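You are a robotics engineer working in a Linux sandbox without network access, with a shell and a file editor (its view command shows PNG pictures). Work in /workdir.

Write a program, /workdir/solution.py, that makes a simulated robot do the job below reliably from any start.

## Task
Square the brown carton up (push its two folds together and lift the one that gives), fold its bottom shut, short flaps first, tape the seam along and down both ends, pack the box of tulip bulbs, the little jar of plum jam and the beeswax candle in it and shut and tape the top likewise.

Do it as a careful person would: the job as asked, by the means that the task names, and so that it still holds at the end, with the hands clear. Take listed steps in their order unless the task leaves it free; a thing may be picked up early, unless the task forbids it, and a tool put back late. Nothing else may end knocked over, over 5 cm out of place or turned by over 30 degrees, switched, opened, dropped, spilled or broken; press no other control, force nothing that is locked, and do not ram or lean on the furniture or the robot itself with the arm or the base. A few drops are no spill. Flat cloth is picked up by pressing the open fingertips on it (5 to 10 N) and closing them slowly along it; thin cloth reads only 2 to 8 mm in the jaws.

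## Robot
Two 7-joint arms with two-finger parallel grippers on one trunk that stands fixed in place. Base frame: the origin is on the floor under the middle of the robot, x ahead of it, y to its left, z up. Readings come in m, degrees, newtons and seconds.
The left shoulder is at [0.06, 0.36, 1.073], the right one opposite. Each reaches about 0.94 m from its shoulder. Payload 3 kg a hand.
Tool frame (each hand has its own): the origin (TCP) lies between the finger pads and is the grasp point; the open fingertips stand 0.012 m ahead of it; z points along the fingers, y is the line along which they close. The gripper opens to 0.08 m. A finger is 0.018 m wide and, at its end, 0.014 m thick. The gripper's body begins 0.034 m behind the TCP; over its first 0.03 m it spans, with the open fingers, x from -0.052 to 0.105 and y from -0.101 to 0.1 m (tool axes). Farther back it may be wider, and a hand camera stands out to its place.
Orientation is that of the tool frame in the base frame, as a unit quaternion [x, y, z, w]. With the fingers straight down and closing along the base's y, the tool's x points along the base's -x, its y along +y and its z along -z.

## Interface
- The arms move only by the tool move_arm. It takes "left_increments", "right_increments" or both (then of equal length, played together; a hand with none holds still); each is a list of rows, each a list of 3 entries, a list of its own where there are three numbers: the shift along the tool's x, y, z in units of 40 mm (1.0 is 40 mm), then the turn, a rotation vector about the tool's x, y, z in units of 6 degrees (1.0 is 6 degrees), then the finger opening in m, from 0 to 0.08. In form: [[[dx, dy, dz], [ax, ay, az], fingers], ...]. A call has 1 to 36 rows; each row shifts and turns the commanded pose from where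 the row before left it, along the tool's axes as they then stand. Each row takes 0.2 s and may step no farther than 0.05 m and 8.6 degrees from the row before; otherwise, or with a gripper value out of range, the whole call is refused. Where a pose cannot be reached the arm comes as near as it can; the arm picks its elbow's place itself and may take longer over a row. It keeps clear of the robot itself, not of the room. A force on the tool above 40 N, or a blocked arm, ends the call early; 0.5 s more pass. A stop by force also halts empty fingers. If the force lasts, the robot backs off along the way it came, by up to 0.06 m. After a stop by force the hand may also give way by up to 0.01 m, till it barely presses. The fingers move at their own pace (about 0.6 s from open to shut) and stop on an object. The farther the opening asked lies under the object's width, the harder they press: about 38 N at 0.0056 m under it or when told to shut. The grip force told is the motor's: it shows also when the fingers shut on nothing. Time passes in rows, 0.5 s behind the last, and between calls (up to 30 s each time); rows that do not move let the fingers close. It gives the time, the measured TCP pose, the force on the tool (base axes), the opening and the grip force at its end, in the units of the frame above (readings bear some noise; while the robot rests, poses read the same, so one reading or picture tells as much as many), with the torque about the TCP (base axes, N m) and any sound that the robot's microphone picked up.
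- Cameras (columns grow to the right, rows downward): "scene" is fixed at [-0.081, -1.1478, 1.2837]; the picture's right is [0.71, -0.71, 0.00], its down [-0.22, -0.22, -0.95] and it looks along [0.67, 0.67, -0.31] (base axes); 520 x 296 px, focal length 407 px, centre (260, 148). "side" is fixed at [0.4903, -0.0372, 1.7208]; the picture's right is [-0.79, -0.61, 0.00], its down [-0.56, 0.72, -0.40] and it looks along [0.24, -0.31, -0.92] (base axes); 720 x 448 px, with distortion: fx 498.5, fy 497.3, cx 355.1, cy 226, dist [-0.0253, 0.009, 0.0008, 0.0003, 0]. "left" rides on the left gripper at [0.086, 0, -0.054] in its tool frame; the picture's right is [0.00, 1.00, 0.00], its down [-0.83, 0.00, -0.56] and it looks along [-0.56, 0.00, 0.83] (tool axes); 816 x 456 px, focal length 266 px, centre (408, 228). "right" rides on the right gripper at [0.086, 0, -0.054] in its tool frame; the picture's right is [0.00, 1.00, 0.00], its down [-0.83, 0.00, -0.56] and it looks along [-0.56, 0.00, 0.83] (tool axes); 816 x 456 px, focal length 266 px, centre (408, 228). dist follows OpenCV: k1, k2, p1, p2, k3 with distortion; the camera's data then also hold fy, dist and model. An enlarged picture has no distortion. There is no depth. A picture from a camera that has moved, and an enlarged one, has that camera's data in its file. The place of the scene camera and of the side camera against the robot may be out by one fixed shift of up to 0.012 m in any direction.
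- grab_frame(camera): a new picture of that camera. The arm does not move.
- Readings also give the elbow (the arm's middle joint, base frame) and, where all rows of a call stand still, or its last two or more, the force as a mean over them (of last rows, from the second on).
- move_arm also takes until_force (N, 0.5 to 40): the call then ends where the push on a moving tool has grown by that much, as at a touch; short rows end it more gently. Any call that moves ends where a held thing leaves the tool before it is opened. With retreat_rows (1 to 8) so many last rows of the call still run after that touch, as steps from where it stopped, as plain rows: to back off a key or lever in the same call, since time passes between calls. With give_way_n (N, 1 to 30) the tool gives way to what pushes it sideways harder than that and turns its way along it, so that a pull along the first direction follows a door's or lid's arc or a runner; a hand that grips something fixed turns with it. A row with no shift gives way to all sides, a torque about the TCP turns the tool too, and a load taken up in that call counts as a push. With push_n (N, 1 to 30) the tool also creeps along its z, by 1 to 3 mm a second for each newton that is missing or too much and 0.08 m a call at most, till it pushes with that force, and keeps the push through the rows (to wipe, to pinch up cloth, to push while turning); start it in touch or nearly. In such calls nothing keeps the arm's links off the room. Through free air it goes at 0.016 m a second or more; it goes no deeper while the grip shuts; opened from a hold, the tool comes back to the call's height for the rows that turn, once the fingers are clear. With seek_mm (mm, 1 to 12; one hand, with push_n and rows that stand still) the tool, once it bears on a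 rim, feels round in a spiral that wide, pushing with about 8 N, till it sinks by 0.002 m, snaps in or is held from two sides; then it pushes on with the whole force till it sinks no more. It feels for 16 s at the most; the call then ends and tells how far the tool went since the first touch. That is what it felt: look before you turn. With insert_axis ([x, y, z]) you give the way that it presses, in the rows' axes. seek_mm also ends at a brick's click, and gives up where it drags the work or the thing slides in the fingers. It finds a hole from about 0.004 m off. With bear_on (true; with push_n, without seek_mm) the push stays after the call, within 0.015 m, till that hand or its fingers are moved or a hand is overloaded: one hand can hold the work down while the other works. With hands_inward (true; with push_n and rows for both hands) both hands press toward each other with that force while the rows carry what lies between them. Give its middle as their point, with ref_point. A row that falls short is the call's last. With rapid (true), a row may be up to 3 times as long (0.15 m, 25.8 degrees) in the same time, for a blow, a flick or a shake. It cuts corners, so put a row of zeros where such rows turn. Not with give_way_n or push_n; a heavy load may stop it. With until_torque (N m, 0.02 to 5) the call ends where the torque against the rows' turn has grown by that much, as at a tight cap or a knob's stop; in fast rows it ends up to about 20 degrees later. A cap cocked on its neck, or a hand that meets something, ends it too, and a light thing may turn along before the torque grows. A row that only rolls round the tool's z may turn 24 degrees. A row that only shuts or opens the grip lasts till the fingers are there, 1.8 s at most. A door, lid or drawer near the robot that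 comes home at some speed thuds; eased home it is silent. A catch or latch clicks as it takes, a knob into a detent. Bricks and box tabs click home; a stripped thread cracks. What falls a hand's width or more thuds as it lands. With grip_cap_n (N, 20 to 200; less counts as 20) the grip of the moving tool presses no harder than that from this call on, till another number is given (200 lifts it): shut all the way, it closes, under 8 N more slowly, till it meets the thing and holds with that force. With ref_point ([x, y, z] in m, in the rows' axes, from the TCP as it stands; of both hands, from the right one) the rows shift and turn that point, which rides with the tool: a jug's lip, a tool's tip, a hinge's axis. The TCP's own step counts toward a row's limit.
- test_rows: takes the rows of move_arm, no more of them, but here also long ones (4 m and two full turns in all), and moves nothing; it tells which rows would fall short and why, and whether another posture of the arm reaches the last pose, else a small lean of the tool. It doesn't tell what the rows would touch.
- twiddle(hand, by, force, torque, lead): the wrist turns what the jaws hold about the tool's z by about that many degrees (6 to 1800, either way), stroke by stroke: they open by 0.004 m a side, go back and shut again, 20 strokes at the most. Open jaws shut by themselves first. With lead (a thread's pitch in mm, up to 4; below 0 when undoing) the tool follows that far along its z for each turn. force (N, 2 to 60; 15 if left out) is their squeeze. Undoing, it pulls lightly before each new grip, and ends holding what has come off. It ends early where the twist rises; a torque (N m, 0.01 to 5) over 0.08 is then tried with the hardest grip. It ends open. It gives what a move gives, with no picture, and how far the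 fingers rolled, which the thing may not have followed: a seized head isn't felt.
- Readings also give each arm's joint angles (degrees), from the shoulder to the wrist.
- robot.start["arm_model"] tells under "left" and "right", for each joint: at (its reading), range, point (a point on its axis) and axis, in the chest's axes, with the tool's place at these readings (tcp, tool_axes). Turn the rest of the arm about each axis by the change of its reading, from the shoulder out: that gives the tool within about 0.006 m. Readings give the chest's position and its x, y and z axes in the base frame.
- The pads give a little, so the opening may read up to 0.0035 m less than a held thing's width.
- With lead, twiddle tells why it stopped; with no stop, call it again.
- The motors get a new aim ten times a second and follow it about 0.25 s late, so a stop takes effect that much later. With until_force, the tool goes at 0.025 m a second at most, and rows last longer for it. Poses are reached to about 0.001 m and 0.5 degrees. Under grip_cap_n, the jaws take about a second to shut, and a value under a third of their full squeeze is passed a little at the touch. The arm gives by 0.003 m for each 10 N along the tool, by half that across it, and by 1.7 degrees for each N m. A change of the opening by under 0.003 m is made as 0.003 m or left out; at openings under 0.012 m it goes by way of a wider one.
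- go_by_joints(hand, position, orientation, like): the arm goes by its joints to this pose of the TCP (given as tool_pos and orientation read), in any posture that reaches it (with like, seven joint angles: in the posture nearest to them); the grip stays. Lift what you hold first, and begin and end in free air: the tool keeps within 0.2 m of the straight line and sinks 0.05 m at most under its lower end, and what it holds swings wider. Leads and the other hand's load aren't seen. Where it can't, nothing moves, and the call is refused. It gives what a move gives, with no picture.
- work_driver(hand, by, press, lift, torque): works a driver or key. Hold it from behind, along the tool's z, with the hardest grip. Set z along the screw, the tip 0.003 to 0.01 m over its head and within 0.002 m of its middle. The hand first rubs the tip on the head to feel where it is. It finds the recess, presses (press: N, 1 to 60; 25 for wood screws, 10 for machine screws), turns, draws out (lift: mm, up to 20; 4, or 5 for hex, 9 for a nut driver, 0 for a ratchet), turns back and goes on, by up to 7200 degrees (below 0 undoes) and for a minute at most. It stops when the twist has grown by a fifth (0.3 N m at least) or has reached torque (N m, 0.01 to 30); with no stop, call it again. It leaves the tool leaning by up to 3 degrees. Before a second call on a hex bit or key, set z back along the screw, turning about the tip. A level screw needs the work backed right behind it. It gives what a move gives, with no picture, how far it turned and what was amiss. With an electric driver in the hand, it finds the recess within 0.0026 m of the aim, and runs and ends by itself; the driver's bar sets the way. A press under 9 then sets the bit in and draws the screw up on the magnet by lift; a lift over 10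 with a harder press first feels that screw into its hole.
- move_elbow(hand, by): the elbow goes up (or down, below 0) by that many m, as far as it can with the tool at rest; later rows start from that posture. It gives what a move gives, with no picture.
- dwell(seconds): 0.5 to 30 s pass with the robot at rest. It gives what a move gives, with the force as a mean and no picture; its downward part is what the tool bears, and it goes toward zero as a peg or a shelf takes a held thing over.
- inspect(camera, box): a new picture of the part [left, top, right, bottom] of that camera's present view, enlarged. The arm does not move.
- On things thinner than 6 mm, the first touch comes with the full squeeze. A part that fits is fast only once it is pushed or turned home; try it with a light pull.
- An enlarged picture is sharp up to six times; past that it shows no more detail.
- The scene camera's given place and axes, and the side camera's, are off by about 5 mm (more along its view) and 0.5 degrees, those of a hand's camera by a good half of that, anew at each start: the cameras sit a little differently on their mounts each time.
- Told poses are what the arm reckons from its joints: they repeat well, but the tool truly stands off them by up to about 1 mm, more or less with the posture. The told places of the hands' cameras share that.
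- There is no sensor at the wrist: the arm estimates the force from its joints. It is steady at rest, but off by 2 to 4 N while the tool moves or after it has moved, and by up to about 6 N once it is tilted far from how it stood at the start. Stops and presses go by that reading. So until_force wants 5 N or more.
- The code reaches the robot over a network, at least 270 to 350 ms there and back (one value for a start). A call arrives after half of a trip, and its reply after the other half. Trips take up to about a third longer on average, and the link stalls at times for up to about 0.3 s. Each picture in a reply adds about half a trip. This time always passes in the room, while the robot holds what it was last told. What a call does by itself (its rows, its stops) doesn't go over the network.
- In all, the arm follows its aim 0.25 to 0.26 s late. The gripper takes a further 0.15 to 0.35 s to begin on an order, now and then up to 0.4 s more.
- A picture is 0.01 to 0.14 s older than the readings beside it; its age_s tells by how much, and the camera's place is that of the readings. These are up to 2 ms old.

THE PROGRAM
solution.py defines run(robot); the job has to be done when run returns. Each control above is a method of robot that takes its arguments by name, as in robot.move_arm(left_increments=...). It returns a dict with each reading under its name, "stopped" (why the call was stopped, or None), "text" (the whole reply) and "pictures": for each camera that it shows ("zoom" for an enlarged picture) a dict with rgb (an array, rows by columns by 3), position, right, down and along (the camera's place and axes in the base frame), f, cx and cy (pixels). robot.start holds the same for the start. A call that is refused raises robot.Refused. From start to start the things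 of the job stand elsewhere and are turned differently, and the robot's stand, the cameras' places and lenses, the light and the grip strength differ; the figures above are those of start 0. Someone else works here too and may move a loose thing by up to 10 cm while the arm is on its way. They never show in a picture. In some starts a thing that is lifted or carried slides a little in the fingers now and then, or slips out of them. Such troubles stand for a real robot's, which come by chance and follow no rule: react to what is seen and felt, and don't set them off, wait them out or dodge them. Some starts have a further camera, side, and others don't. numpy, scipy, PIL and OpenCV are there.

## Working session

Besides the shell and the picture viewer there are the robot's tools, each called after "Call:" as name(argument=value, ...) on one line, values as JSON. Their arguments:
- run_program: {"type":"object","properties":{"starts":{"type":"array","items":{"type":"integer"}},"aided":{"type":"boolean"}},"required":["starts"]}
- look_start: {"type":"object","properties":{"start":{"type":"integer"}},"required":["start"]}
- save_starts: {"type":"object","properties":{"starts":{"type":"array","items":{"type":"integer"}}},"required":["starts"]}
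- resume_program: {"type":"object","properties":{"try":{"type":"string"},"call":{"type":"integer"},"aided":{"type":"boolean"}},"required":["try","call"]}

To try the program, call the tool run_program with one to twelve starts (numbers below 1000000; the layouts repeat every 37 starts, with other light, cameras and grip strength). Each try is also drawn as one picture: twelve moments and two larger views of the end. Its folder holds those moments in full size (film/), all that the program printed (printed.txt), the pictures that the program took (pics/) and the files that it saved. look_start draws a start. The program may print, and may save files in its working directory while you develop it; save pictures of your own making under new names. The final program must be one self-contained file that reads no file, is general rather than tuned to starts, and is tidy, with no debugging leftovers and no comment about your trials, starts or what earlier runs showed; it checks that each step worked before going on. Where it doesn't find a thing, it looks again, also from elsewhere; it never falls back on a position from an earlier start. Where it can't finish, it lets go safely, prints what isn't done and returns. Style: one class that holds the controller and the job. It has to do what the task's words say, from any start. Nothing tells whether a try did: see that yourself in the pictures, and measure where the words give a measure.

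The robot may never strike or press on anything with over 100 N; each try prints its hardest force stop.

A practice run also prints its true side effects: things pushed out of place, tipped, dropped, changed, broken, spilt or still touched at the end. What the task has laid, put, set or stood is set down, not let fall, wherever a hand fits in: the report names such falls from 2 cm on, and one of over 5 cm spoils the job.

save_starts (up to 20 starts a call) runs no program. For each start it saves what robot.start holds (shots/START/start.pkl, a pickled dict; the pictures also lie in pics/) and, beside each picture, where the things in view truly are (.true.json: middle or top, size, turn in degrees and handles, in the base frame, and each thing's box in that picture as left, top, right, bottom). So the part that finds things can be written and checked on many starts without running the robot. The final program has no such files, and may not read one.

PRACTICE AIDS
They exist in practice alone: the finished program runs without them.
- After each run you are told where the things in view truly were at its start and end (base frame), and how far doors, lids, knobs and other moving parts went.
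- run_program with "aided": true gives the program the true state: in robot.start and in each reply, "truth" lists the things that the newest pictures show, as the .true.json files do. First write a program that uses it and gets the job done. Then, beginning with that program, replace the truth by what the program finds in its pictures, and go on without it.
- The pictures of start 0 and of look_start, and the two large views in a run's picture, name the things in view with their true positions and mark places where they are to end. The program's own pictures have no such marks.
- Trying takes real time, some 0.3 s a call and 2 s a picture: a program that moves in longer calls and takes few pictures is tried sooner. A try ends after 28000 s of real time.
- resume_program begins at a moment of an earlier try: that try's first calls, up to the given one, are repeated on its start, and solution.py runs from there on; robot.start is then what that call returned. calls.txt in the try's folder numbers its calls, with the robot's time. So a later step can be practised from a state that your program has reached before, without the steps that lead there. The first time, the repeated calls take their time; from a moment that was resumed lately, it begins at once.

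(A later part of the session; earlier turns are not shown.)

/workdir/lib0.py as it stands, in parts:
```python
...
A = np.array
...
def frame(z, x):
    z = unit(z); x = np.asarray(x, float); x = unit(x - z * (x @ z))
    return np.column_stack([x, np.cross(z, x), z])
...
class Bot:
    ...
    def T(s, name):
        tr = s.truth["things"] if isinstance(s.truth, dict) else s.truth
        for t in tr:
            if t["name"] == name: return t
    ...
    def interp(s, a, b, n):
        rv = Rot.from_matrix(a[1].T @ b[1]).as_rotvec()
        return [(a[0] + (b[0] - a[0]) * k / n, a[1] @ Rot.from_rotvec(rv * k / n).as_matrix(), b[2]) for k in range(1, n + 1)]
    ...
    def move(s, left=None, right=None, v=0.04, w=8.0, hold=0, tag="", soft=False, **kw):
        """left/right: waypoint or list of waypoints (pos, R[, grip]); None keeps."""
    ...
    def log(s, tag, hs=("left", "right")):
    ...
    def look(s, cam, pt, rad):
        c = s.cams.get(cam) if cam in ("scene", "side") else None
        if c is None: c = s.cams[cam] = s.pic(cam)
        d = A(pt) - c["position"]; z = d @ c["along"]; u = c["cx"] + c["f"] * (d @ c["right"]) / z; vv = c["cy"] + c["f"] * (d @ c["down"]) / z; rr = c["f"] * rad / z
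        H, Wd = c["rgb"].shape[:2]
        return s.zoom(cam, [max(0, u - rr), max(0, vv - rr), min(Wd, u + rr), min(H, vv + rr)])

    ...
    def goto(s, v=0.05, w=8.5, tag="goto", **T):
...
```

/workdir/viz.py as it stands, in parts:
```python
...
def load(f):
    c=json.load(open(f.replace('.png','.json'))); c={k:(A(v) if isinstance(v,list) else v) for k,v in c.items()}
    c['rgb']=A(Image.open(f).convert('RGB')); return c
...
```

View /workdir/tmp/m.png

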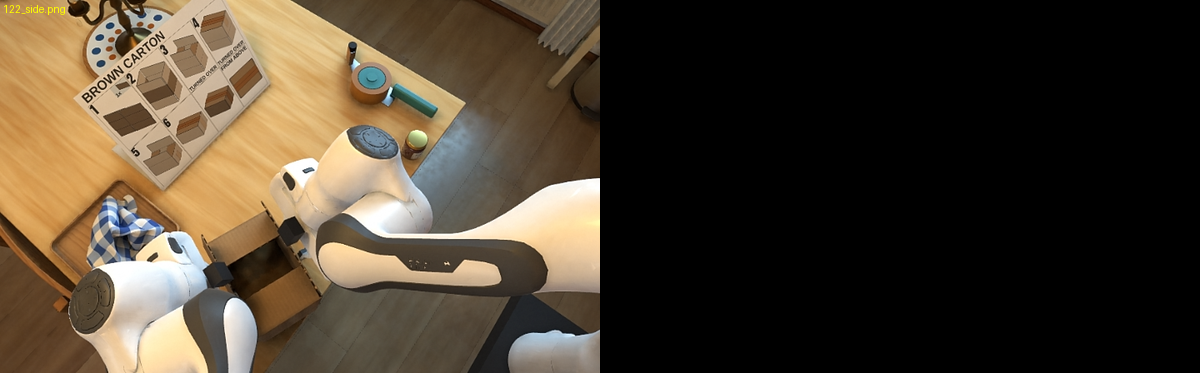

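```bash
cd /workdir && ls && cat lib0.py && cat e1.py
```

```text
e1.py
k1.py
k2.py
k3.py
kin.py
lg
lib0.py
mont.py
pics
runs
shots
solution.py
start0
tmp
viz.py
import numpy as np, json
from scipy.spatial.transform import Rotation as Rot
np.set_printoptions(precision=4, suppress=True, linewidth=160)
A = np.array
def unit(v):
    v = np.asarray(v, float); return v / np.linalg.norm(v)
def rot(axis, deg):
    if isinstance(axis, str): axis = np.eye(3)["xyz".index(axis)]
    return Rot.from_rotvec(unit(axis) * np.radians(deg)).as_matrix()
def frame(z, x):
    z = unit(z); x = np.asarray(x, float); x = unit(x - z * (x @ z))
    return np.column_stack([x, np.cross(z, x), z])
DOWN = frame([0, 0, -1], [-1, 0, 0])
def cam_pose(eye, at, up):
    """tool pose that puts the hand camera at eye, looking at `at`; picture's up near `up`."""
    al = unit(A(at) - A(eye)); dn = -A(up, float); dn = unit(dn - al * (dn @ al)); rt = np.cross(dn, al)
    Cw = np.column_stack([rt, dn, al])
    Ct = np.column_stack([[0, 1, 0], unit([-0.8276, 0, -0.5612]), unit([-0.5612, 0, 0.8276])])
    R = Cw @ Ct.T
    return A(eye) - R @ A([0.086, 0, -0.054]), R

MODEL = {'left': {'at': [30.22, 5.54, 6.64, 115.36, -0.71, 59.15, 37.19], 'range': [[-164.0, 164.0], [-99.0, 99.0], [-164.0, 164.0], [6.0, 174.0], [-164.0, 164.0], [-33.0, 179.0], [-209.0, 119.0]], 'point': [[0.06, 0.36, 0.0], [0.06, 0.36, 0.0], [0.0863, 0.3447, 0.3145], [0.152, 0.2954, 0.3066], [0.4489, 0.0713, 0.1805], [0.4489, 0.0713, 0.1805], [0.5189, 0.018, 0.0735]], 'axis': [[0.0, 0.0, -1.0], [0.5033, 0.8641, 0.0], [-0.0833, 0.0485, -0.9953], [0.5994, 0.8003, -0.0112], [-0.6837, 0.5192, 0.5129], [0.6046, 0.7965, -0.0005], [0.0004, 0.0002, 1.0]], 'tcp': [0.5189, 0.018, -0.0265], 'tool_axes': [[-1.0, 0.0001, 0.0004], [0.0001, 1.0, -0.0002], [-0.0004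, -0.0002, -1.0]]}, 'right': {'at': [-12.04, -44.81, 2.38, 160.52, 1.87, 64.32, -11.19], 'range': [[-164.0, 164.0], [-99.0, 99.0], [-164.0, 164.0], [6.0, 174.0], [-164.0, 164.0], [-33.0, 179.0], [-209.0, 119.0]], 'point': [[0.06, -0.36, 0.0], [0.06, -0.36, 0.0], [-0.1578, -0.3136, 0.2242], [-0.0999, -0.3224, 0.2823], [0.2752, -0.3936, 0.1899], [0.2752, -0.3936, 0.1899], [0.3614, -0.4106, 0.0828]], 'axis': [[0.0, 0.0, 1.0], [0.2085, 0.978, 0.0], [-0.6892, 0.147, 0.7095], [0.1795, 0.9833, -0.0293], [0.8839, -0.1743, -0.4341], [0.1935, 0.9811, 0.0002], [-0.0008, 0.0003, -1.0]], 'tcp': [0.3613, -0.4106, -0.0172], 'tool_axes': [[-1.0, -0.0005, 0.0008], [-0.0005, 1.0, 0.0003], [-0.0008, 0.0003, -1.0]]}}
class Abort(Exception): pass
def run(robot):
    b = Bot(robot)
    try: go(b)
    except Abort as e:
        b.out("ABORT", e, b.r["left_joint angles"], b.r["right_joint angles"]); b.pic("side")
class Bot:
    def __init__(s, robot):
        s.robot = robot; s.r = robot.start; s.cmd = {}; s.g = {}; s.truth = robot.start.get("truth"); s.cams = dict(robot.start["pictures"]); s.n = 0; s.show = False; s.f = open("log.txt", "w")
        s.model = {}
        for h in ("left", "right"):
            m = robot.start.get("arm_model", MODEL)[h]; c = A([-0.0001, 0.0001, 1.0731]) if "arm_model" not in robot.start else A(robot.start["chest position"])
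            s.model[h] = dict(at=np.radians(m["at"]), range=np.radians(m["range"]), point=A(m["point"]) + c, axis=A([unit(x) for x in m["axis"]]), tcp=A(m["tcp"]) + c, R=Rot.from_matrix(A(m["tool_axes"]).T).as_matrix())
            s.cmd[h] = s.pose(h); s.g[h] = 0.08 if s.r[h + "_finger_gap"] > 0.07 else (0.0 if s.r[h + "_gripper_force"] > 1 or s.r[h + "_finger_gap"] < 0.002 else s.r[h + "_finger_gap"])
    def out(s, *a):
        print(*a, file=s.f, flush=True)
    def pose(s, h):
        return A(s.r[h + "_tool_pos"], float), Rot.from_quat(s.r[h + "_orientation"]).as_matrix()
    def force(s, h): return A(s.r[h + "_wrist_force"], float)
    def take(s, r):
        s.n += 1
        if "left_tool_pos" in r: s.r = r
        if r.get("truth"): s.truth = r["truth"]
        return r
    def T(s, name):
        tr = s.truth["things"] if isinstance(s.truth, dict) else s.truth
        for t in tr:
            if t["name"] == name: return t
    def angles(s):
        T = {t["name"]: t for t in s.truth or []}; o = ""
        for n in ("brown carton", "teal tape gun")[:1 + (s.show == 2)]:
            if n in T: t = T[n]; o += "%s(%s) y%s t%s " % (n[-3:], " ".join("%.0f" % (1000 * x) for x in t["centre"]), t["yaw"], t["tilt"])
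        g = lambda n: "%.0f" % T["brown carton " + n]["now"] if "brown carton " + n in T else "?"
        o += "wall " + (g("left wall") if g("left wall") != "?" else g("right wall"))
        for e in ("bottom", "top"): o += " " + e[0] + "[LRFB " + " ".join(g("%s %s flap" % (k, e)) for k in ("left", "right", "front", "back")) + "]"
        return o
    def sync(s, *hs):
        for h in hs or ("left", "right"): s.cmd[h] = s.pose(h)
    def steps(s, a, b, v, w):
        return max(np.linalg.norm(b[0] - a[0]) / v, np.degrees(Rot.from_matrix(a[1].T @ b[1]).magnitude()) / w)
    def interp(s, a, b, n):
        rv = Rot.from_matrix(a[1].T @ b[1]).as_rotvec()
        return [(a[0] + (b[0] - a[0]) * k / n, a[1] @ Rot.from_rotvec(rv * k / n).as_matrix(), b[2]) for k in range(1, n + 1)]
    def rows(s, start, pts):
        p, R = start; out = []
        for q, Q, g in pts:
            out.append([(R.T @ (q - p) / 0.04).tolist(), (np.degrees(Rot.from_matrix(R.T @ Q).as_rotvec()) / 6).tolist(), float(g)])
            p, R = q, Q
        return out
    def move(s, left=None, right=None, v=0.04, w=8.0, hold=0, tag="", soft=False, **kw):
        """left/right: waypoint or list of waypoints (pos, R[, grip]); None keeps."""
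        W = {}
        for h, ws in (("left", left), ("right", right)):
            if ws is None: continue
            if isinstance(ws, tuple): ws = [ws]
            cur = (*s.cmd[h], s.g[h]); L = [cur]
            for x in ws:
                cur = (cur[0] if x[0] is None else A(x[0], float), cur[1] if x[1] is None else x[1], x[2] if len(x) > 2 else cur[2]); L.append(cur)
            W[h] = L
        m = max(len(L) for L in W.values())
        for L in W.values(): L += [L[-1]] * (m - len(L))
        P = {h: [] for h in W}
        for i in range(1, m):
            n = max(1, int(np.ceil(max(s.steps(L[i - 1], L[i], v, w) for L in W.values()) - 1e-6)))
            for h, L in W.items(): P[h] += s.interp(L[i - 1], L[i], n)
        for h in P: P[h] += [P[h][-1]] * hold
        N = len(next(iter(P.values())))
        for i in range(0, N, 36):
            args = {h + "_increments": s.rows(s.cmd[h], P[h][i:i + 36]) for h in P}
            r = s.take(s.robot.move_arm(**args, **kw))
            for h in P:
                e = P[h][i:i + 36][-1]; s.cmd[h] = e[:2]; s.g[h] = e[2]
            s.log(tag, list(P))
            if "out of reach" in r["text"] or (r["stopped"] and "as was asked" not in r["stopped"] and not soft):
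                raise Abort(tag)
            if r["stopped"]:
                s.sync(); break
        return r
    def log(s, tag, hs=("left", "right")):
        r = s.r; o = "#%d t%.0f %s" % (s.n, r["t"], tag); f = lambda v, k, n: " ".join(("%." + str(n) + "f") % (x * k) for x in v)
        for h in hs:
            p, R = s.pose(h); e = np.degrees(Rot.from_matrix(R.T @ s.cmd[h][1]).magnitude())
            o += " |%s p(%s) e(%s)%s F(%s) T(%s) g%.1f" % (h[0].upper(), f(p, 1000, 0), f(p - s.cmd[h][0], 1000, 0), "/%.1f" % e if e > 0.6 else "", f(r[h + "_wrist_force"], 1, 1), f(r[h + "_torque"], 1, 1), 1000 * r[h + "_finger_gap"])
        if r["stopped"]: o += " STOP " + str(r["stopped"])[11:75]
        ex = [l for l in r["text"].split("\n") if l and not l.startswith(("left_", "right_", "t:", "chest", "stopped in")) and "joints allow" not in l and "mean" not in l]
        if ex: o += " TXT " + " / ".join(ex)[:220]
        if s.truth and s.show: o += " >> " + s.angles()
        s.out(o)
    def joints(s, h, p, R, like=None):
        kw = {} if like is None else {"like": list(like)}
        r = s.take(s.robot.go_by_joints(hand=h, position=[float(x) for x in p], orientation=Rot.from_matrix(R).as_quat().tolist(), **kw))
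        s.cmd[h] = (A(p, float), R); s.log("joints", [h]); return r
    def pic(s, cam):
        return s.take(s.robot.grab_frame(camera=cam))["pictures"][cam]
    def zoom(s, cam, box):
        return s.take(s.robot.inspect(camera=cam, box=[int(b) for b in box]))["pictures"]["zoom"]
    def look(s, cam, pt, rad):
        c = s.cams.get(cam) if cam in ("scene", "side") else None
        if c is None: c = s.cams[cam] = s.pic(cam)
        d = A(pt) - c["position"]; z = d @ c["along"]; u = c["cx"] + c["f"] * (d @ c["right"]) / z; vv = c["cy"] + c["f"] * (d @ c["down"]) / z; rr = c["f"] * rad / z
        H, Wd = c["rgb"].shape[:2]
        return s.zoom(cam, [max(0, u - rr), max(0, vv - rr), min(Wd, u + rr), min(H, vv + rr)])

    def fk(s, h, q):
        m = s.model[h]; R = np.eye(3); t = np.zeros(3); P = np.zeros((7, 3)); X = np.zeros((7, 3))
        turns = Rot.from_rotvec(m["axis"] * (q - m["at"])[:, None]).as_matrix()
        for i in range(7):
            P[i] = R @ m["point"][i] + t; X[i] = R @ m["axis"][i]
            t = t + R @ (m["point"][i] - turns[i] @ m["point"][i]); R = R @ turns[i]
        return R @ m["tcp"] + t, R @ m["R"], P, X
    def ik(s, h, pose, q, it=40):
        lo, hi = s.model[h]["range"].T; q = q.copy()
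        for k in range(it):
            p, R, P, X = s.fk(h, q); e = np.r_[pose[0] - p, 0.3 * Rot.from_matrix(pose[1] @ R.T).as_rotvec()]
            J = np.vstack([np.cross(X, p - P).T, 0.3 * X.T]); Ji = J.T @ np.linalg.inv(J @ J.T + 2e-4 * np.eye(6)); dq = Ji @ e
            if k < it - 8:
                u = (2 * q - lo - hi) / (hi - lo); pull = -0.6 * u ** 5; pull[2] -= 0.08 * q[2]; dq += pull - Ji @ (J @ pull)
            q = np.clip(q + dq * min(1, 0.3 / (np.abs(dq).max() + 1e-9)), lo, hi)
        return q, np.linalg.norm(e)
    def q(s, h): return np.radians(s.r[h + "_joint angles"])
    def posture(s, h, pose):
        lo, hi = s.model[h]["range"].T; d = pose[0] - s.model[h]["point"][0]; best = None
        for q5, q7 in [(a, b) for a in (0, 80, -80) for b in (-45, 60, -150)]:
            q, e = s.ik(h, pose, np.radians([np.degrees(np.arctan2(d[1], d[0])), 30, 0, 100, q5, 60, q7]))
            cost = 1000 * e + np.sum(((2 * q - lo - hi) / (hi - lo)) ** 6) + 0.1 * abs(q[2]) + 0.3 * (q[5] < 0)
            if best is None or cost < best[0]: best = cost, q, e
        if best[2] > 0.003: s.out("IK?", h, pose[0], best[2])
        return best[1]
    def goto(s, v=0.05, w=8.5, tag="goto", **T):
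        W = {}; N = 2
        for h, pose in T.items():
            q0, q1 = s.q(h), s.posture(h, pose); u = np.linspace(0, 1, 25); L = [s.fk(h, q0 + (q1 - q0) * x)[:2] for x in u]
            ends = [(c[0] - l[0], Rot.from_matrix(c[1] @ l[1].T).as_rotvec()) for c, l in ((s.cmd[h], L[0]), (pose, L[-1]))]
            P = A([l[0] + ends[0][0] * (1 - x) + ends[1][0] * x for l, x in zip(L, u)]); P[:, 2] = np.maximum(P[:, 2], P[0, 2] + (P[-1, 2] - P[0, 2]) * u)
            Q = [Rot.from_rotvec(ends[0][1] * (1 - x) + ends[1][1] * x).as_matrix() @ l[1] for l, x in zip(L, u)]
            W[h] = P, Q, pose[2] if len(pose) > 2 else s.g[h]
            N = max(N, int(np.ceil(24 * 1.03 * max(s.steps((P[i], Q[i]), (P[i + 1], Q[i + 1]), v, w) for i in range(24)))))
        from scipy.spatial.transform import Slerp
        x = np.linspace(0, 1, N + 1)[1:]
        return s.move(**{h: [(A([np.interp(t, u, P[:, k]) for k in range(3)]), Slerp(u, Rot.from_matrix(Q))(t).as_matrix(), g) for t in x] for h, (P, Q, g) in W.items()}, v=0.05, w=8.59, tag=tag)

    def grip(s, h, g, cap=None):
        kw = {} if cap is None else {"grip_cap_n": cap}
        return s.move(**{h: (None, None, g)}, tag="grip", **kw)
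    def shift(s, h, d, **kw):
        return s.move(**{h: (s.cmd[h][0] + A(d, float), None)}, **kw)
    def carry(s, h, p, yaw, q, yaw2, zg, tilt=0):
        R = rot("z", yaw) @ rot("y", -tilt) @ DOWN; Q = rot("z", yaw2) @ rot("y", -tilt) @ DOWN
        s.move(**{h: [(A([p[0], p[1], 0.92]), R, 0.08), (A([p[0], p[1], zg]), R)]}, tag="at")
        s.grip(h, 0.0, 20)
        s.move(**{h: [(A([p[0], p[1], 0.90]), R), (A([q[0], q[1], 0.90]), Q), (A([q[0], q[1], zg + 0.001]), Q)]}, v=0.03, tag="carried")
        s.grip(h, 0.08); s.shift(h, [0, 0, 0.12])

Z = A([0, 0, 1.0])
Z = A([0, 0, 1.0])
def heading(yaw): return A([np.cos(np.radians(yaw)), np.sin(np.radians(yaw)), 0])
def clamp(P, m, r, beta, g=0.04):
    t = np.radians(beta); z = m * np.cos(t) + r * np.sin(t); x = m * np.sin(t) - r * np.cos(t)
    return P - z * 0.012 - x * 0.009 * np.clip(beta / 8, -1, 1), frame(z, x), g
def carton(b,up=False):
    c=b.T("brown carton"); yaw=c["yaw"]; a=heading(yaw); n=np.cross(Z,a); O=A([*c["centre"][:2],0.77])+n*0.0717
    return O,yaw,a,n
def go(b):
    robot=b.robot; b.show=True
    O,yaw,a,n=carton(b)
    def pin(O,yaw,up=0,g=0.04):
        n=np.cross(Z,heading(yaw)); return O-n*0.0717+Z*(0.218+up),frame(-Z,-heading(yaw)),g
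    b.goto(left=(A([0.5,0.15,1.1]),DOWN),right=pin(O,yaw,0.07))
    b.move(right=pin(O,yaw),v=0.02,tag="at"); b.grip("right",0,20)
    E=A([0.635,-0.12,0.77])
    b.move(right=[pin(O+(E-O)*t,yaw+(-20-yaw)*t,0.001,0) for t in np.linspace(0,1,7)[1:]],v=0.015,w=5,tag="turn")
    b.grip("right",0.04); b.shift("right",Z*0.07)
    O,yaw,a,n=carton(b)
    S={"left":1,"right":-1}
    def pose(s,al,off=0.0,up=0):
        o=s*n; H=O+o*0.0717+Z*0.167; t=np.radians(15); R=frame(-Z*np.cos(t)-o*np.sin(t),-a); yi=-o*np.cos(t)+Z*np.sin(t)
        R=frame(-Z*np.cos(t)-o*np.sin(t),-a); rho=np.interp(al,[0,45,90],[0.05,0.04,0.022])
        t=np.radians(25); R=frame(-Z*np.cos(t)-o*np.sin(t),o); rho=np.interp(al,[0,45,90],[0.055,0.05,0.035])
        x=np.radians(al); nf=o*np.cos(x)+Z*np.sin(x); tip=H+rho*(Z*np.cos(x)-o*np.sin(x))+(0.0015+off+0.009*abs(nf@R[:,0]))*nf
        return tip-R[:,2]*0.012+Z*up,R,0.04
    def both(L,**kw): return b.move(**{h:[pose(s,*x) for x in L] for h,s in S.items()},**kw)
    b.goto(**{h:pose(s,0,0.04,0.06) for h,s in S.items()}); both([(0,0.02)],tag="near")
    for mx in (10,20,30,50,70,90,95):
        both([(mx,)],v=0.008,tag="fold%d"%mx,hold=2)
    b.look("scene",O+Z*0.15,0.2)
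    both([(x,) for x in range(80,19,-10)],v=0.012,tag="rest",hold=4)
    both([(0,0.04,0.1)],tag="up")
    b.look("scene",O+Z*0.15,0.2)
```

```bash
cd /workdir && ls runs | tail -50 && cat runs/034_start0/solution.py | sed -n '/^def carton/,$p' && cat k2.py && cat lg
```

```text
003_start0
004_start0
005_start0
006_start0
007_start0
008_start0
009_start0
010_start0
011_start0
012_start0
013_start0
014_start0
015_start0
016_start0
017_start0
018_start0
019_start0
020_start0
021_start0
022_start0
023_start0
024_start0
025_start0
026_start0
027_start0
028_start0
029_start0
030_start0
031_start0
032_start0
033_start0
034_start0
035_start0
from k1 import *
def tape(c,yaw,top,l0=-25,pitch=0,l1=60):
    a=A([np.cos(np.radians(yaw)),np.sin(np.radians(yaw)),0]); T=-a; n=np.cross(Z,a)
    out=[]
    for s,z,lam in [(-0.112,-0.045,l0),(-0.112,0,l0),(-0.1,0.012,-15),(-0.05,0.012,0),(0,0.012,15),(0.05,0.012,30),(0.1,0.012,45),(0.112,0,l1),(0.112,-0.05,l1),(0.112,-0.05,30)]:
        l=np.radians(lam); u=-(Z*np.cos(l)+T*np.sin(l)); R=frame(n,-u); P=A([*c,top])+T*s+Z*z
        out.append((P-R@RT,R@rot('y',-pitch)))
    return out
if __name__=="__main__":
  for c in ((0.65,-0.05),(0.65,-0.15),(0.65,-0.28)):
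    for yaw in (-90,-60,-45,-30,-15,0):
        for top in (0.94,0.87):
            r=track('right',tape(c,yaw,top))
            print(c,yaw,top,r[:1])
#!/bin/bash
cd /workdir; date +%H:%M; d=$(ls -d runs/* | tail -1); echo $d
sed -e 's/ TXT stops so far[^>]*//' $d/log.txt | sed -e "${1:-s/a/a/}" | cut -c1-${2:-300}
```

```bash
cd /workdir && sed -n '/^def clamp/,$p' runs/034_start0/solution.py | tail -30; echo ------; sed -n '/^def clamp/,$p' runs/031_start0/solution.py | tail -40; echo -----; cat runs/035_start0/log.txt | cut -c1-260; ls runs/035_start0 runs/035_start0/pics; cat shots/0/*side*.true.json | head -150
```

```text
def clamp(P, m, r, beta, g=0.04):
    t = np.radians(beta); z = m * np.cos(t) + r * np.sin(t); x = m * np.sin(t) - r * np.cos(t)
    return P - z * 0.012 - x * 0.009 * np.clip(beta / 8, -1, 1), frame(z, x), g
def go(b):
    robot=b.robot; b.show=True
    c=b.T("brown carton"); yaw=c["yaw"]; a=heading(yaw); n=np.cross(Z,a); O=A([*c["centre"][:2],0.77])+n*0.0717
    S={"left":-1,"right":1}
    def pose(s,al,off=0.0,up=0):
        o=s*a; H=O+o*0.1018+Z*0.163; t=np.radians(15); R=frame(-Z*np.cos(t)-o*np.sin(t),-n); yi=-o*np.cos(t)+Z*np.sin(t)
        rho=np.interp(al,[0,45,90,135],[0.05,0.05,0.042,0.045])
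        x=np.radians(al); nf=o*np.cos(x)+Z*np.sin(x); tip=H+rho*(Z*np.cos(x)-o*np.sin(x))+(0.0015+off+0.007*abs(nf@yi))*nf
        return tip-yi*0.047-R[:,2]*0.012+Z*up,R,0.08
    def both(L,**kw): return b.move(**{h:[pose(s,*x) for x in L] for h,s in S.items()},**kw)
    b.goto(**{h:pose(s,0,0.04,0.1) for h,s in S.items()}); both([(0,0.02)],tag="near")
    for mx in (30,60,90,110,125,135):
        both([(x,) for x in list(range(max(0,mx-80),mx,10))+[mx]],v=0.012,tag="fold%d"%mx,hold=2)
        both([(x,) for x in range(mx-10,max(-11,mx-71),-10)],v=0.012,tag="rest",hold=4)
    both([(0,0.04,0.1)],tag="up")
    b.look("side",O+Z*0.15,0.2)
------
def clamp(P, m, r, beta, g=0.04):
    t = np.radians(beta); z = m * np.cos(t) + r * np.sin(t); x = m * np.sin(t) - r * np.cos(t)
    return P - z * 0.012 - x * 0.009 * np.clip(beta / 8, -1, 1), frame(z, x), g
def go(b):
    robot=b.robot; b.show=True
    c=b.T("brown carton"); yaw=c["yaw"]; a=heading(yaw); C=A([*c["centre"][:2],0.77]); bb=np.cross(Z,a)
    O=C+a*0.005+Z*0.073
    def pose(side,t,off,O,yaw):
        a=heading(yaw); bb=np.cross(Z,a); Q=rot(a,-t); r=Q@rot(a,40)@-Z
        return clamp(O+Q@(Z*0.027-bb*0.005)+side*a*(0.1035+off),-side*a,r,10,0.035)
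    S={"left":-1,"right":1}
    def both(L,**kw): return b.move(**{h:[pose(s,*x) for x in L] for h,s in S.items()},**kw)
    both([(0,0.05,O+Z*0.12,yaw),(0,0.03,O,yaw),(0,0.012,O,yaw)],tag="near",hold=1)
    both([(0,-0.0035,O,yaw)],v=0.004,tag="in",hold=2)
    E=A([0.65,-0.2,0.77+0.118])
    both([(0,-0.0035,O+Z*0.03,yaw)],v=0.01,tag="lift",hold=1)
    both([(t,-0.0035,O+(E-O)*t/90+Z*np.interp(t,[0,30,60,90],[0.03,0.06,0.05,0.02]),yaw+(-80-yaw)*t/90) for t in range(10,91,10)],v=0.02,w=5,tag="turn",hold=1)
    both([(90,-0.0035,E+Z*0.002,-80)],v=0.005,tag="down",hold=1)
    both([(90,-0.0035,E-Z*0.001,-80)],v=0.005,tag="down",hold=1)
    b.look("scene",O,0.25)
    both([(90,0.03,E,-80)],v=0.01,tag="out")
    both([(90,0.07,E+Z*0.15,-80)],tag="up")
    b.look("side",O,0.25)
    for t in b.truth:
        if "carton" in t["name"]: b.out(t)
-----
#1 t183 goto |L p(500 150 1100) e(0 0 0) F(-0.5 0.7 -0.5) T(-0.1 -0.1 -0.1) g80.0 |R p(581 -213 1058) e(0 0 0) F(0.4 -1.4 -0.6) T(0.1 0.1 0.1) g40.2 >> ton(581 -213 889) y-79.0 t90 wall 89 b[LRFB 71 69 0 0] t[LRFB -0 0 1 1]
#2 t184 at |R p(581 -213 989) e(0 0 1) F(0.8 -0.3 1.3) T(0.0 0.1 0.1) g40.2 >> ton(581 -213 889) y-79.0 t90 wall 89 b[LRFB 71 69 0 0] t[LRFB -0 0 1 1]
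#3 t188 grip |R p(581 -213 988) e(0 0 -0) F(0.1 -0.2 0.6) T(0.0 0.1 0.1) g3.4 >> ton(582 -213 889) y-79.0 t90 wall 88 b[LRFB 71 69 -0 0] t[LRFB -0 0 1 1]
#4 t191 turn |R p(611 -187 989) e(0 -0 0) F(-0.1 -1.8 0.4) T(0.0 0.1 0.1) g3.4 >> ton(611 -188 890) y-20.0 t90 wall 87 b[LRFB 71 69 -0 0] t[LRFB -0 0 1 1]
#5 t192 grip |R p(611 -188 989) e(0 -0 0) F(-0.2 -1.8 0.5) T(0.1 0.1 0.1) g40.3 >> ton(611 -190 889) y-20.0 t90 wall 87 b[LRFB 71 69 -0 0] t[LRFB -0 0 1 1]
#6 t194  |R p(610 -188 1059) e(-0 -0 0) F(0.9 -0.8 -0.1) T(0.0 0.1 0.2) g40.3 >> ton(611 -190 889) y-20.0 t90 wall 87 b[LRFB 71 69 -0 0] t[LRFB -0 0 1 1]
#7 t198 goto |L p(678 -4 1063) e(-1 -0 0) F(-0.9 -0.6 0.4) T(0.1 -0.1 0.0) g40.3 |R p(592 -241 1063) e(-0 1 0) F(0.7 -1.5 -2.3) T(0.1 0.2 0.2) g40.3 >> ton(611 -190 889) y-20.0 t90 wall 87 b[LRFB 71 69 -0 0] t[LRFB -0 0 1 1]
#8 t199 near |L p(672 -23 1003) e(-0 -0 0) F(-0.7 -1.6 -0.3) T(0.3 -0.1 -0.1) g40.3 |R p(599 -222 1003) e(-0 0 -0) F(1.0 -1.1 -0.5) T(0.0 0.3 0.3) g40.3 >> ton(611 -190 889) y-20.0 t90 wall 87 b[LRFB 71 69 -0 0] t[LRFB -0 0 1 1]
#9 t201 fold10 |L p(662 -49 1003) e(1 2 1) F(0.9 4.4 2.6) T(0.2 -0.1 -0.1) g40.3 |R p(609 -196 1003) e(-0 -1 1) F(-1.7 -7.0 -0.9) T(0.3 0.2 0.2) g40.3 >> ton(617 -192 889) y-20.0 t90 wall 90 b[LRFB 71 69 8 8] t[LRFB -0 0 1 1]
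#10 t203 fold20 |L p(665 -49 1002) e(7 12 2)/0.7 F(5.9 20.3 4.7) T(0.5 -0.2 -0.2) g40.3 |R p(612 -194 1002) e(-1 -9 2) F(-8.1 -23.5 3.3) T(0.0 0.2 0.4) g40.3 >> ton(617 -190 889) y-20.0 t90 wall 90 b[LRFB 71 70 9 8] t[LRFB -0 0 -0 2]
#11 t204 fold30 |L p(668 -47 1000) e(13 23 4)/1.4 F(-0.6 1.3 0.4) T(0.2 -0.2 -0.1) g40.3 |R p(615 -194 1000) e(-1 -19 4)/0.9 F(-0.7 -4.8 -0.2) T(-0.0 0.2 0.3) g40.3 STOP row 3 (right hand): the force on the tool passed its limit at 44 TXT stops so far: 1, the 
ABORT fold30 [5.7, 38.5, 30.9, 82.1, 5.5, 59.1, -82.4] [0.1, 5.6, 13.4, 126.9, 31.2, 38.2, -79.9]
runs/035_start0:
calls.txt
film
film.png
log.txt
pics
printed.txt
solution.py

runs/035_start0/pics:
122_side.json
122_side.pngcat: 'shots/0/*side*.true.json': No such file or directory
```

View /workdir/start0/pics/000_side.png

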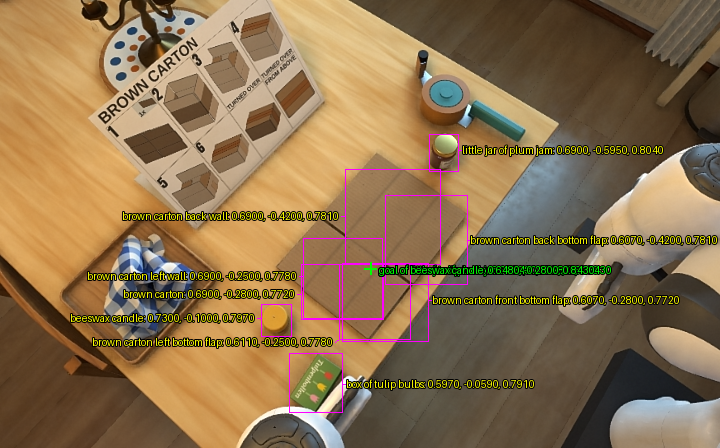

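```bash
cd /workdir && ls shots/0 shots/0/pics; python3 -c "
import json,glob
for f in sorted(glob.glob('shots/0/**/*.true.json',recursive=True))[-1:]:
    print(f)
    d=json.load(open(f))
    for t in (d if isinstance(d,list) else d['things']): print(json.dumps(t))
    if not isinstance(d,list): print({k:v for k,v in d.items() if k!='things'})
"; cat runs/034_start0/log.txt | cut -c1-280; cat runs/034_start0/calls.txt | tail -22
```

```text
shots/0:
pics
start.pkl

shots/0/pics:
000_left.json
000_left.png
000_left.true.json
000_right.json
000_right.png
000_right.true.json
000_scene.json
000_scene.png
000_scene.true.json
000_side.json
000_side.png
000_side.true.json
shots/0/pics/000_side.true.json
{"name": "brown carton", "centre": [0.69, -0.28, 0.772], "size": [0.2, 0.096, 0.004], "yaw": -90.0, "tilt": 0, "foot_top_z": [0.77, 0.773], "box": [301, 264, 383, 319]}
{"name": "box of tulip bulbs", "centre": [0.597, -0.059, 0.791], "size": [0.09, 0.052, 0.042], "yaw": 96.0, "tilt": 0, "foot_top_z": [0.77, 0.812], "box": [289, 353, 342, 412]}
{"name": "brown carton inside", "top": [0.648, -0.28, 0.843], "size": [0.188, 0.128], "yaw": -90.0}
{"name": "little jar of plum jam", "centre": [0.69, -0.595, 0.804], "size": [0.054, 0.054, 0.068], "yaw": -90.0, "tilt": 0, "foot_top_z": [0.77, 0.838], "box": [429, 134, 458, 171]}
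{"name": "beeswax candle", "centre": [0.73, -0.1, 0.797], "size": [0.048, 0.048, 0.054], "yaw": -90.0, "tilt": 0, "foot_top_z": [0.77, 0.824], "box": [261, 304, 291, 336]}
{"name": "brown carton back bottom flap", "centre": [0.607, -0.42, 0.781], "handles": [[0.579, -0.452, 0.781]], "moves": "turns", "axis": [0.0, -1.0, 0.0], "pivot": [0.642, -0.42, 0.781], "now": 0.0, "shut_open": [90.0, 0.0], "box": [385, 195, 467, 284]}
{"name": "brown carton right bottom flap", "centre": [0.611, -0.45, 0.774], "handles": [[0.583, -0.428, 0.773]], "moves": "turns", "axis": [0.0, 1.0, -0.03], "pivot": [0.646, -0.45, 0.774], "now": -0.0, "shut_open": [90.0, 0.0]}
{"name": "brown carton left bottom flap", "centre": [0.611, -0.25, 0.778], "handles": [[0.583, -0.272, 0.779]], "moves": "turns", "axis": [0.0, -1.0, 0.03], "pivot": [0.646, -0.25, 0.778], "now": 0.0, "shut_open": [90.0, 0.0], "box": [339, 264, 410, 339]}
{"name": "brown carton front bottom flap", "centre": [0.607, -0.28, 0.772], "handles": [[0.579, -0.248, 0.772]], "moves": "turns", "axis": [0.0, 1.0, 0.0], "pivot": [0.642, -0.28, 0.772], "now": 0.0, "shut_open": [90.0, 0.0], "box": [342, 263, 428, 341]}
{"name": "brown carton left wall", "centre": [0.69, -0.25, 0.778], "moves": "turns", "axis": [-1.0, 0.0, 0.0], "pivot": [0.69, -0.32, 0.779], "now": 2.0, "shut_open": [90.0, 0.0], "box": [303, 238, 382, 318]}
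{"name": "brown carton back wall", "centre": [0.69, -0.42, 0.781], "moves": "turns", "axis": [-1.0, 0.0, 0.0], "pivot": [0.69, -0.52, 0.779], "now": 178.0, "shut_open": [90.0, 0.0], "box": [345, 169, 440, 264]}
{"name": "brown carton right wall", "centre": [0.69, -0.45, 0.774], "moves": "turns", "axis": [-1.0, 0.0, 0.0], "pivot": [0.69, -0.38, 0.773], "now": 2.0, "shut_open": [90.0, 0.0]}
{'time_s': 0.0}
#1 t142 goto |L p(616 -6 1082) e(0 -1 -0) F(-0.6 -0.9 0.1) T(0.1 0.1 -0.1) g80.0 |R p(685 -396 1084) e(0 -0 2) F(0.7 1.6 -0.7) T(-0.2 0.3 0.2) g80.0 >> ton(580 -213 889) y-80.0 t90 wall 90 b[LRFB 0 -0 0 0] t[LRFB 0 -0 0 -0]
#2 t144 near |L p(620 -25 982) e(0 -0 -1) F(-0.1 -0.6 0.3) T(0.2 0.1 -0.1) g80.0 |R p(682 -376 983) e(0 0 1) F(0.0 -0.9 0.7) T(0.1 0.1 0.1) g80.0 >> ton(580 -213 889) y-80.0 t90 wall 90 b[LRFB 0 -0 0 0] t[LRFB 0 -0 0 -0]
#3 t146 fold30 |L p(628 -70 978) e(0 1 -1) F(-0.8 4.6 0.0) T(0.2 0.1 -0.1) g79.4 |R p(674 -332 981) e(0 -2 2) F(1.4 -6.0 -0.2) T(0.1 0.0 0.3) g79.4 >> ton(581 -218 892) y-80.0 t90 wall 90 b[LRFB 26 32 0 0] t[LRFB 0 -0 0 -0]
#4 t148 rest |L p(622 -36 980) e(1 -1 -0) F(1.0 -1.5 0.0) T(0.2 -0.0 -0.1) g80.0 |R p(680 -365 981) e(-0 -0 1) F(-0.1 0.0 0.1) T(-0.1 0.1 0.3) g80.0 >> ton(580 -215 889) y-80.0 t90 wall 89 b[LRFB 10 13 0 0] t[LRFB 0 -0 0 -0]
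#5 t151 fold60 |L p(632 -91 961) e(0 0 2) F(-2.0 2.5 1.7) T(-0.2 -0.1 -0.0) g79.8 |R p(670 -310 962) e(0 -0 3)/0.8 F(-0.1 -4.9 3.5) T(0.3 0.0 0.2) g79.8 >> ton(581 -214 889) y-80.0 t90 wall 89 b[LRFB 57 58 0 0] t[LRFB -0 0 0 1]
#6 t154 rest |L p(622 -36 980) e(1 -0 -0) F(-1.0 -1.3 0.4) T(0.2 -0.1 -0.0) g80.0 |R p(680 -365 982) e(0 1 1) F(0.6 0.6 -0.1) T(-0.0 0.2 0.2) g80.0 >> ton(580 -215 889) y-80.0 t90 wall 89 b[LRFB 27 28 0 0] t[LRFB -0 0 1 1]
#7 t157 fold90 |L p(632 -96 939) e(-0 -2 3)/0.9 F(0.2 -3.3 5.6) T(-0.1 0.0 -0.1) g80.0 |R p(669 -305 939) e(-0 2 3)/1.0 F(-0.1 2.1 5.2) T(0.1 0.2 0.2) g80.0 >> ton(580 -213 889) y-80.0 t90 wall 89 b[LRFB 85 84 0 0] t[LRFB -0 0 1 0]
#8 t160 rest |L p(626 -64 982) e(0 -1 -0) F(-1.2 -1.9 1.3) T(0.3 -0.1 -0.1) g80.0 |R p(675 -338 983) e(-0 1 1) F(-0.2 0.4 -0.8) T(-0.1 0.2 0.2) g80.0 >> ton(580 -213 889) y-80.0 t90 wall 89 b[LRFB 43 43 0 0] t[LRFB -0 0 1 0]
#9 t163 fold110 |L p(632 -95 925) e(0 -1 3)/0.6 F(-0.6 -0.6 4.6) T(-0.1 0.0 -0.1) g80.0 |R p(669 -306 926) e(-0 1 4)/0.8 F(0.7 -1.7 6.5) T(0.2 0.2 0.3) g80.0 >> ton(581 -214 889) y-79.0 t90 wall 89 b[LRFB 106 104 0 0] t[LRFB -0 0 1 0]
#10 t166 rest |L p(629 -80 974) e(-0 -0 0) F(-2.0 -0.6 0.3) T(-0.0 -0.3 -0.1) g80.0 |R p(672 -320 976) e(-0 1 1) F(1.1 -0.3 -1.6) T(-0.0 0.2 0.2) g80.0 >> ton(581 -214 889) y-79.0 t90 wall 89 b[LRFB 55 54 0 0] t[LRFB -0 0 1 1]
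#11 t169 fold125 |L p(632 -93 914) e(0 -1 2)/0.6 F(-0.6 -0.4 4.5) T(-0.1 -0.1 0.0) g80.0 |R p(669 -308 915) e(-1 1 2)/0.8 F(0.7 0.3 4.4) T(0.1 0.2 0.2) g80.0 >> ton(581 -214 889) y-79.0 t90 wall 89 b[LRFB 123 120 0 0] t[LRFB -0 0 1 1]
#12 t172 rest |L p(631 -90 963) e(-0 -1 -1) F(-0.2 -0.4 0.5) T(0.2 0.0 -0.2) g80.0 |R p(670 -311 965) e(-1 0 2) F(0.9 -0.1 -1.1) T(-0.0 0.2 0.1) g80.0 >> ton(581 -213 889) y-79.0 t90 wall 89 b[LRFB 64 63 0 0] t[LRFB -0 0 1 1]
#13 t175 fold135 |L p(631 -90 908) e(0 -1 2)/0.6 F(-1.1 -2.4 5.2) T(-0.0 -0.1 0.0) g80.0 |R p(670 -311 909) e(-0 1 3)/0.8 F(-0.6 0.8 4.5) T(0.1 0.1 0.2) g80.0 >> ton(581 -213 889) y-79.0 t90 wall 89 b[LRFB 132 130 0 0] t[LRFB -0 0 1 1]
#14 t178 rest |L p(632 -93 954) e(-0 -1 -0) F(-0.3 -0.4 0.5) T(0.1 0.0 -0.1) g80.0 |R p(669 -308 956) e(-1 0 1) F(0.3 0.4 -2.1) T(0.0 0.1 0.1) g80.0 >> ton(581 -213 889) y-79.0 t90 wall 89 b[LRFB 71 69 0 0] t[LRFB -0 0 1 1]
#15 t180 up |L p(616 -5 1082) e(0 -0 -1) F(-0.6 -1.6 -0.1) T(0.2 -0.1 -0.1) g80.0 |R p(685 -397 1083) e(0 -1 0) F(0.8 0.6 -0.9) T(-0.1 0.3 0.1) g80.0 >> ton(581 -213 889) y-79.0 t90 wall 89 b[LRFB 71 69 0 0] t[LRFB -0 0 1 1]
55 133.0 s move_arm
56 133.3 s grab_frame
57 133.8 s inspect
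58 135.5 s move_arm
59 137.1 s move_arm
60 142.0 s move_arm
61 143.5 s move_arm
62 145.7 s move_arm
63 148.1 s move_arm
64 150.7 s move_arm
65 153.7 s move_arm
66 156.9 s move_arm
67 159.9 s move_arm
68 162.9 s move_arm
69 165.9 s move_arm
70 168.9 s move_arm
71 171.9 s move_arm
72 174.9 s move_arm
73 177.9 s move_arm
74 179.5 s move_arm
75 179.8 s grab_frame
76 180.2 s inspect
```

```bash
cd /workdir && cat > e1.py <<'EOF'
Z = A([0, 0, 1.0])
def heading(yaw): return A([np.cos(np.radians(yaw)), np.sin(np.radians(yaw)), 0])
def carton(b,up=False):
    c=b.T("brown carton"); yaw=c["yaw"]; a=heading(yaw); n=np.cross(Z,a); O=A([*c["centre"][:2],0.77])+n*0.0717
    return O,yaw,a,n
def go(b):
    robot=b.robot; b.show=True
    O,yaw,a,n=carton(b)
    def press(h,lean=10):
        t=np.radians(lean); R=frame(-Z*np.cos(t)-n*np.sin(t),-n)
        return O-n*0.047+Z*(0.1645+h)-R[:,2]*0.012,R,0.08
    def pose(s,al,off=0.0,up=0,da=0):
        o=s*n; H=O+o*0.0717+Z*0.167+a*da
        t=np.radians(np.interp(al,[0,90],[35,35])); R=frame(-Z*np.cos(t)-o*np.sin(t),o*-1); rho=np.interp(al,[0,45,90],[0.058,0.052,0.04])
        R=frame(-Z*np.cos(t)-o*np.sin(t),o)
        x=np.radians(al); nf=o*np.cos(x)+Z*np.sin(x); tip=H+rho*(Z*np.cos(x)-o*np.sin(x))+(0.0015+off+0.009*abs(nf@R[:,0]))*nf
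        return tip-R[:,2]*0.012+Z*up,R,0.04
    b.goto(left=pose(1,0,0.05,0.06),right=press(0.09))
    b.move(right=press(0.03),left=pose(1,0,0.02),v=0.02,tag="near",hold=1)
    b.move(right=press(-0.006),v=0.005,tag="press",hold=2)
    b.look("scene",O+Z*0.2,0.2)
    for mx in (10,20,40,60,80,92):
        b.move(left=pose(1,mx),v=0.008,tag="fold%d"%mx,hold=2); b.log("")
    b.look("scene",O+Z*0.2,0.2)
    b.move(right=press(0.10),v=0.02,tag="up",hold=1)
    b.move(right=[pose(-1,0,0.05,0.08),pose(-1,0,0.02)],tag="near",hold=1)
    for mx in (10,20,40,60,80,92):
        b.move(right=pose(-1,mx),v=0.008,tag="fold%d"%mx,hold=2); b.log("")
    b.look("scene",O+Z*0.2,0.2)
    for mx in (100,110,120):
        b.move(right=pose(-1,mx),left=pose(1,mx),v=0.008,tag="fold%d"%mx,hold=2)
    b.move(right=[pose(-1,x) for x in (100,80,60,40,20)],left=[pose(1,x) for x in (100,80,60,40,20)],v=0.012,tag="rest",hold=4)
    b.look("scene",O+Z*0.2,0.2)
EOF
cat lib0.py e1.py > solution.py
```

```text
(no output)
```

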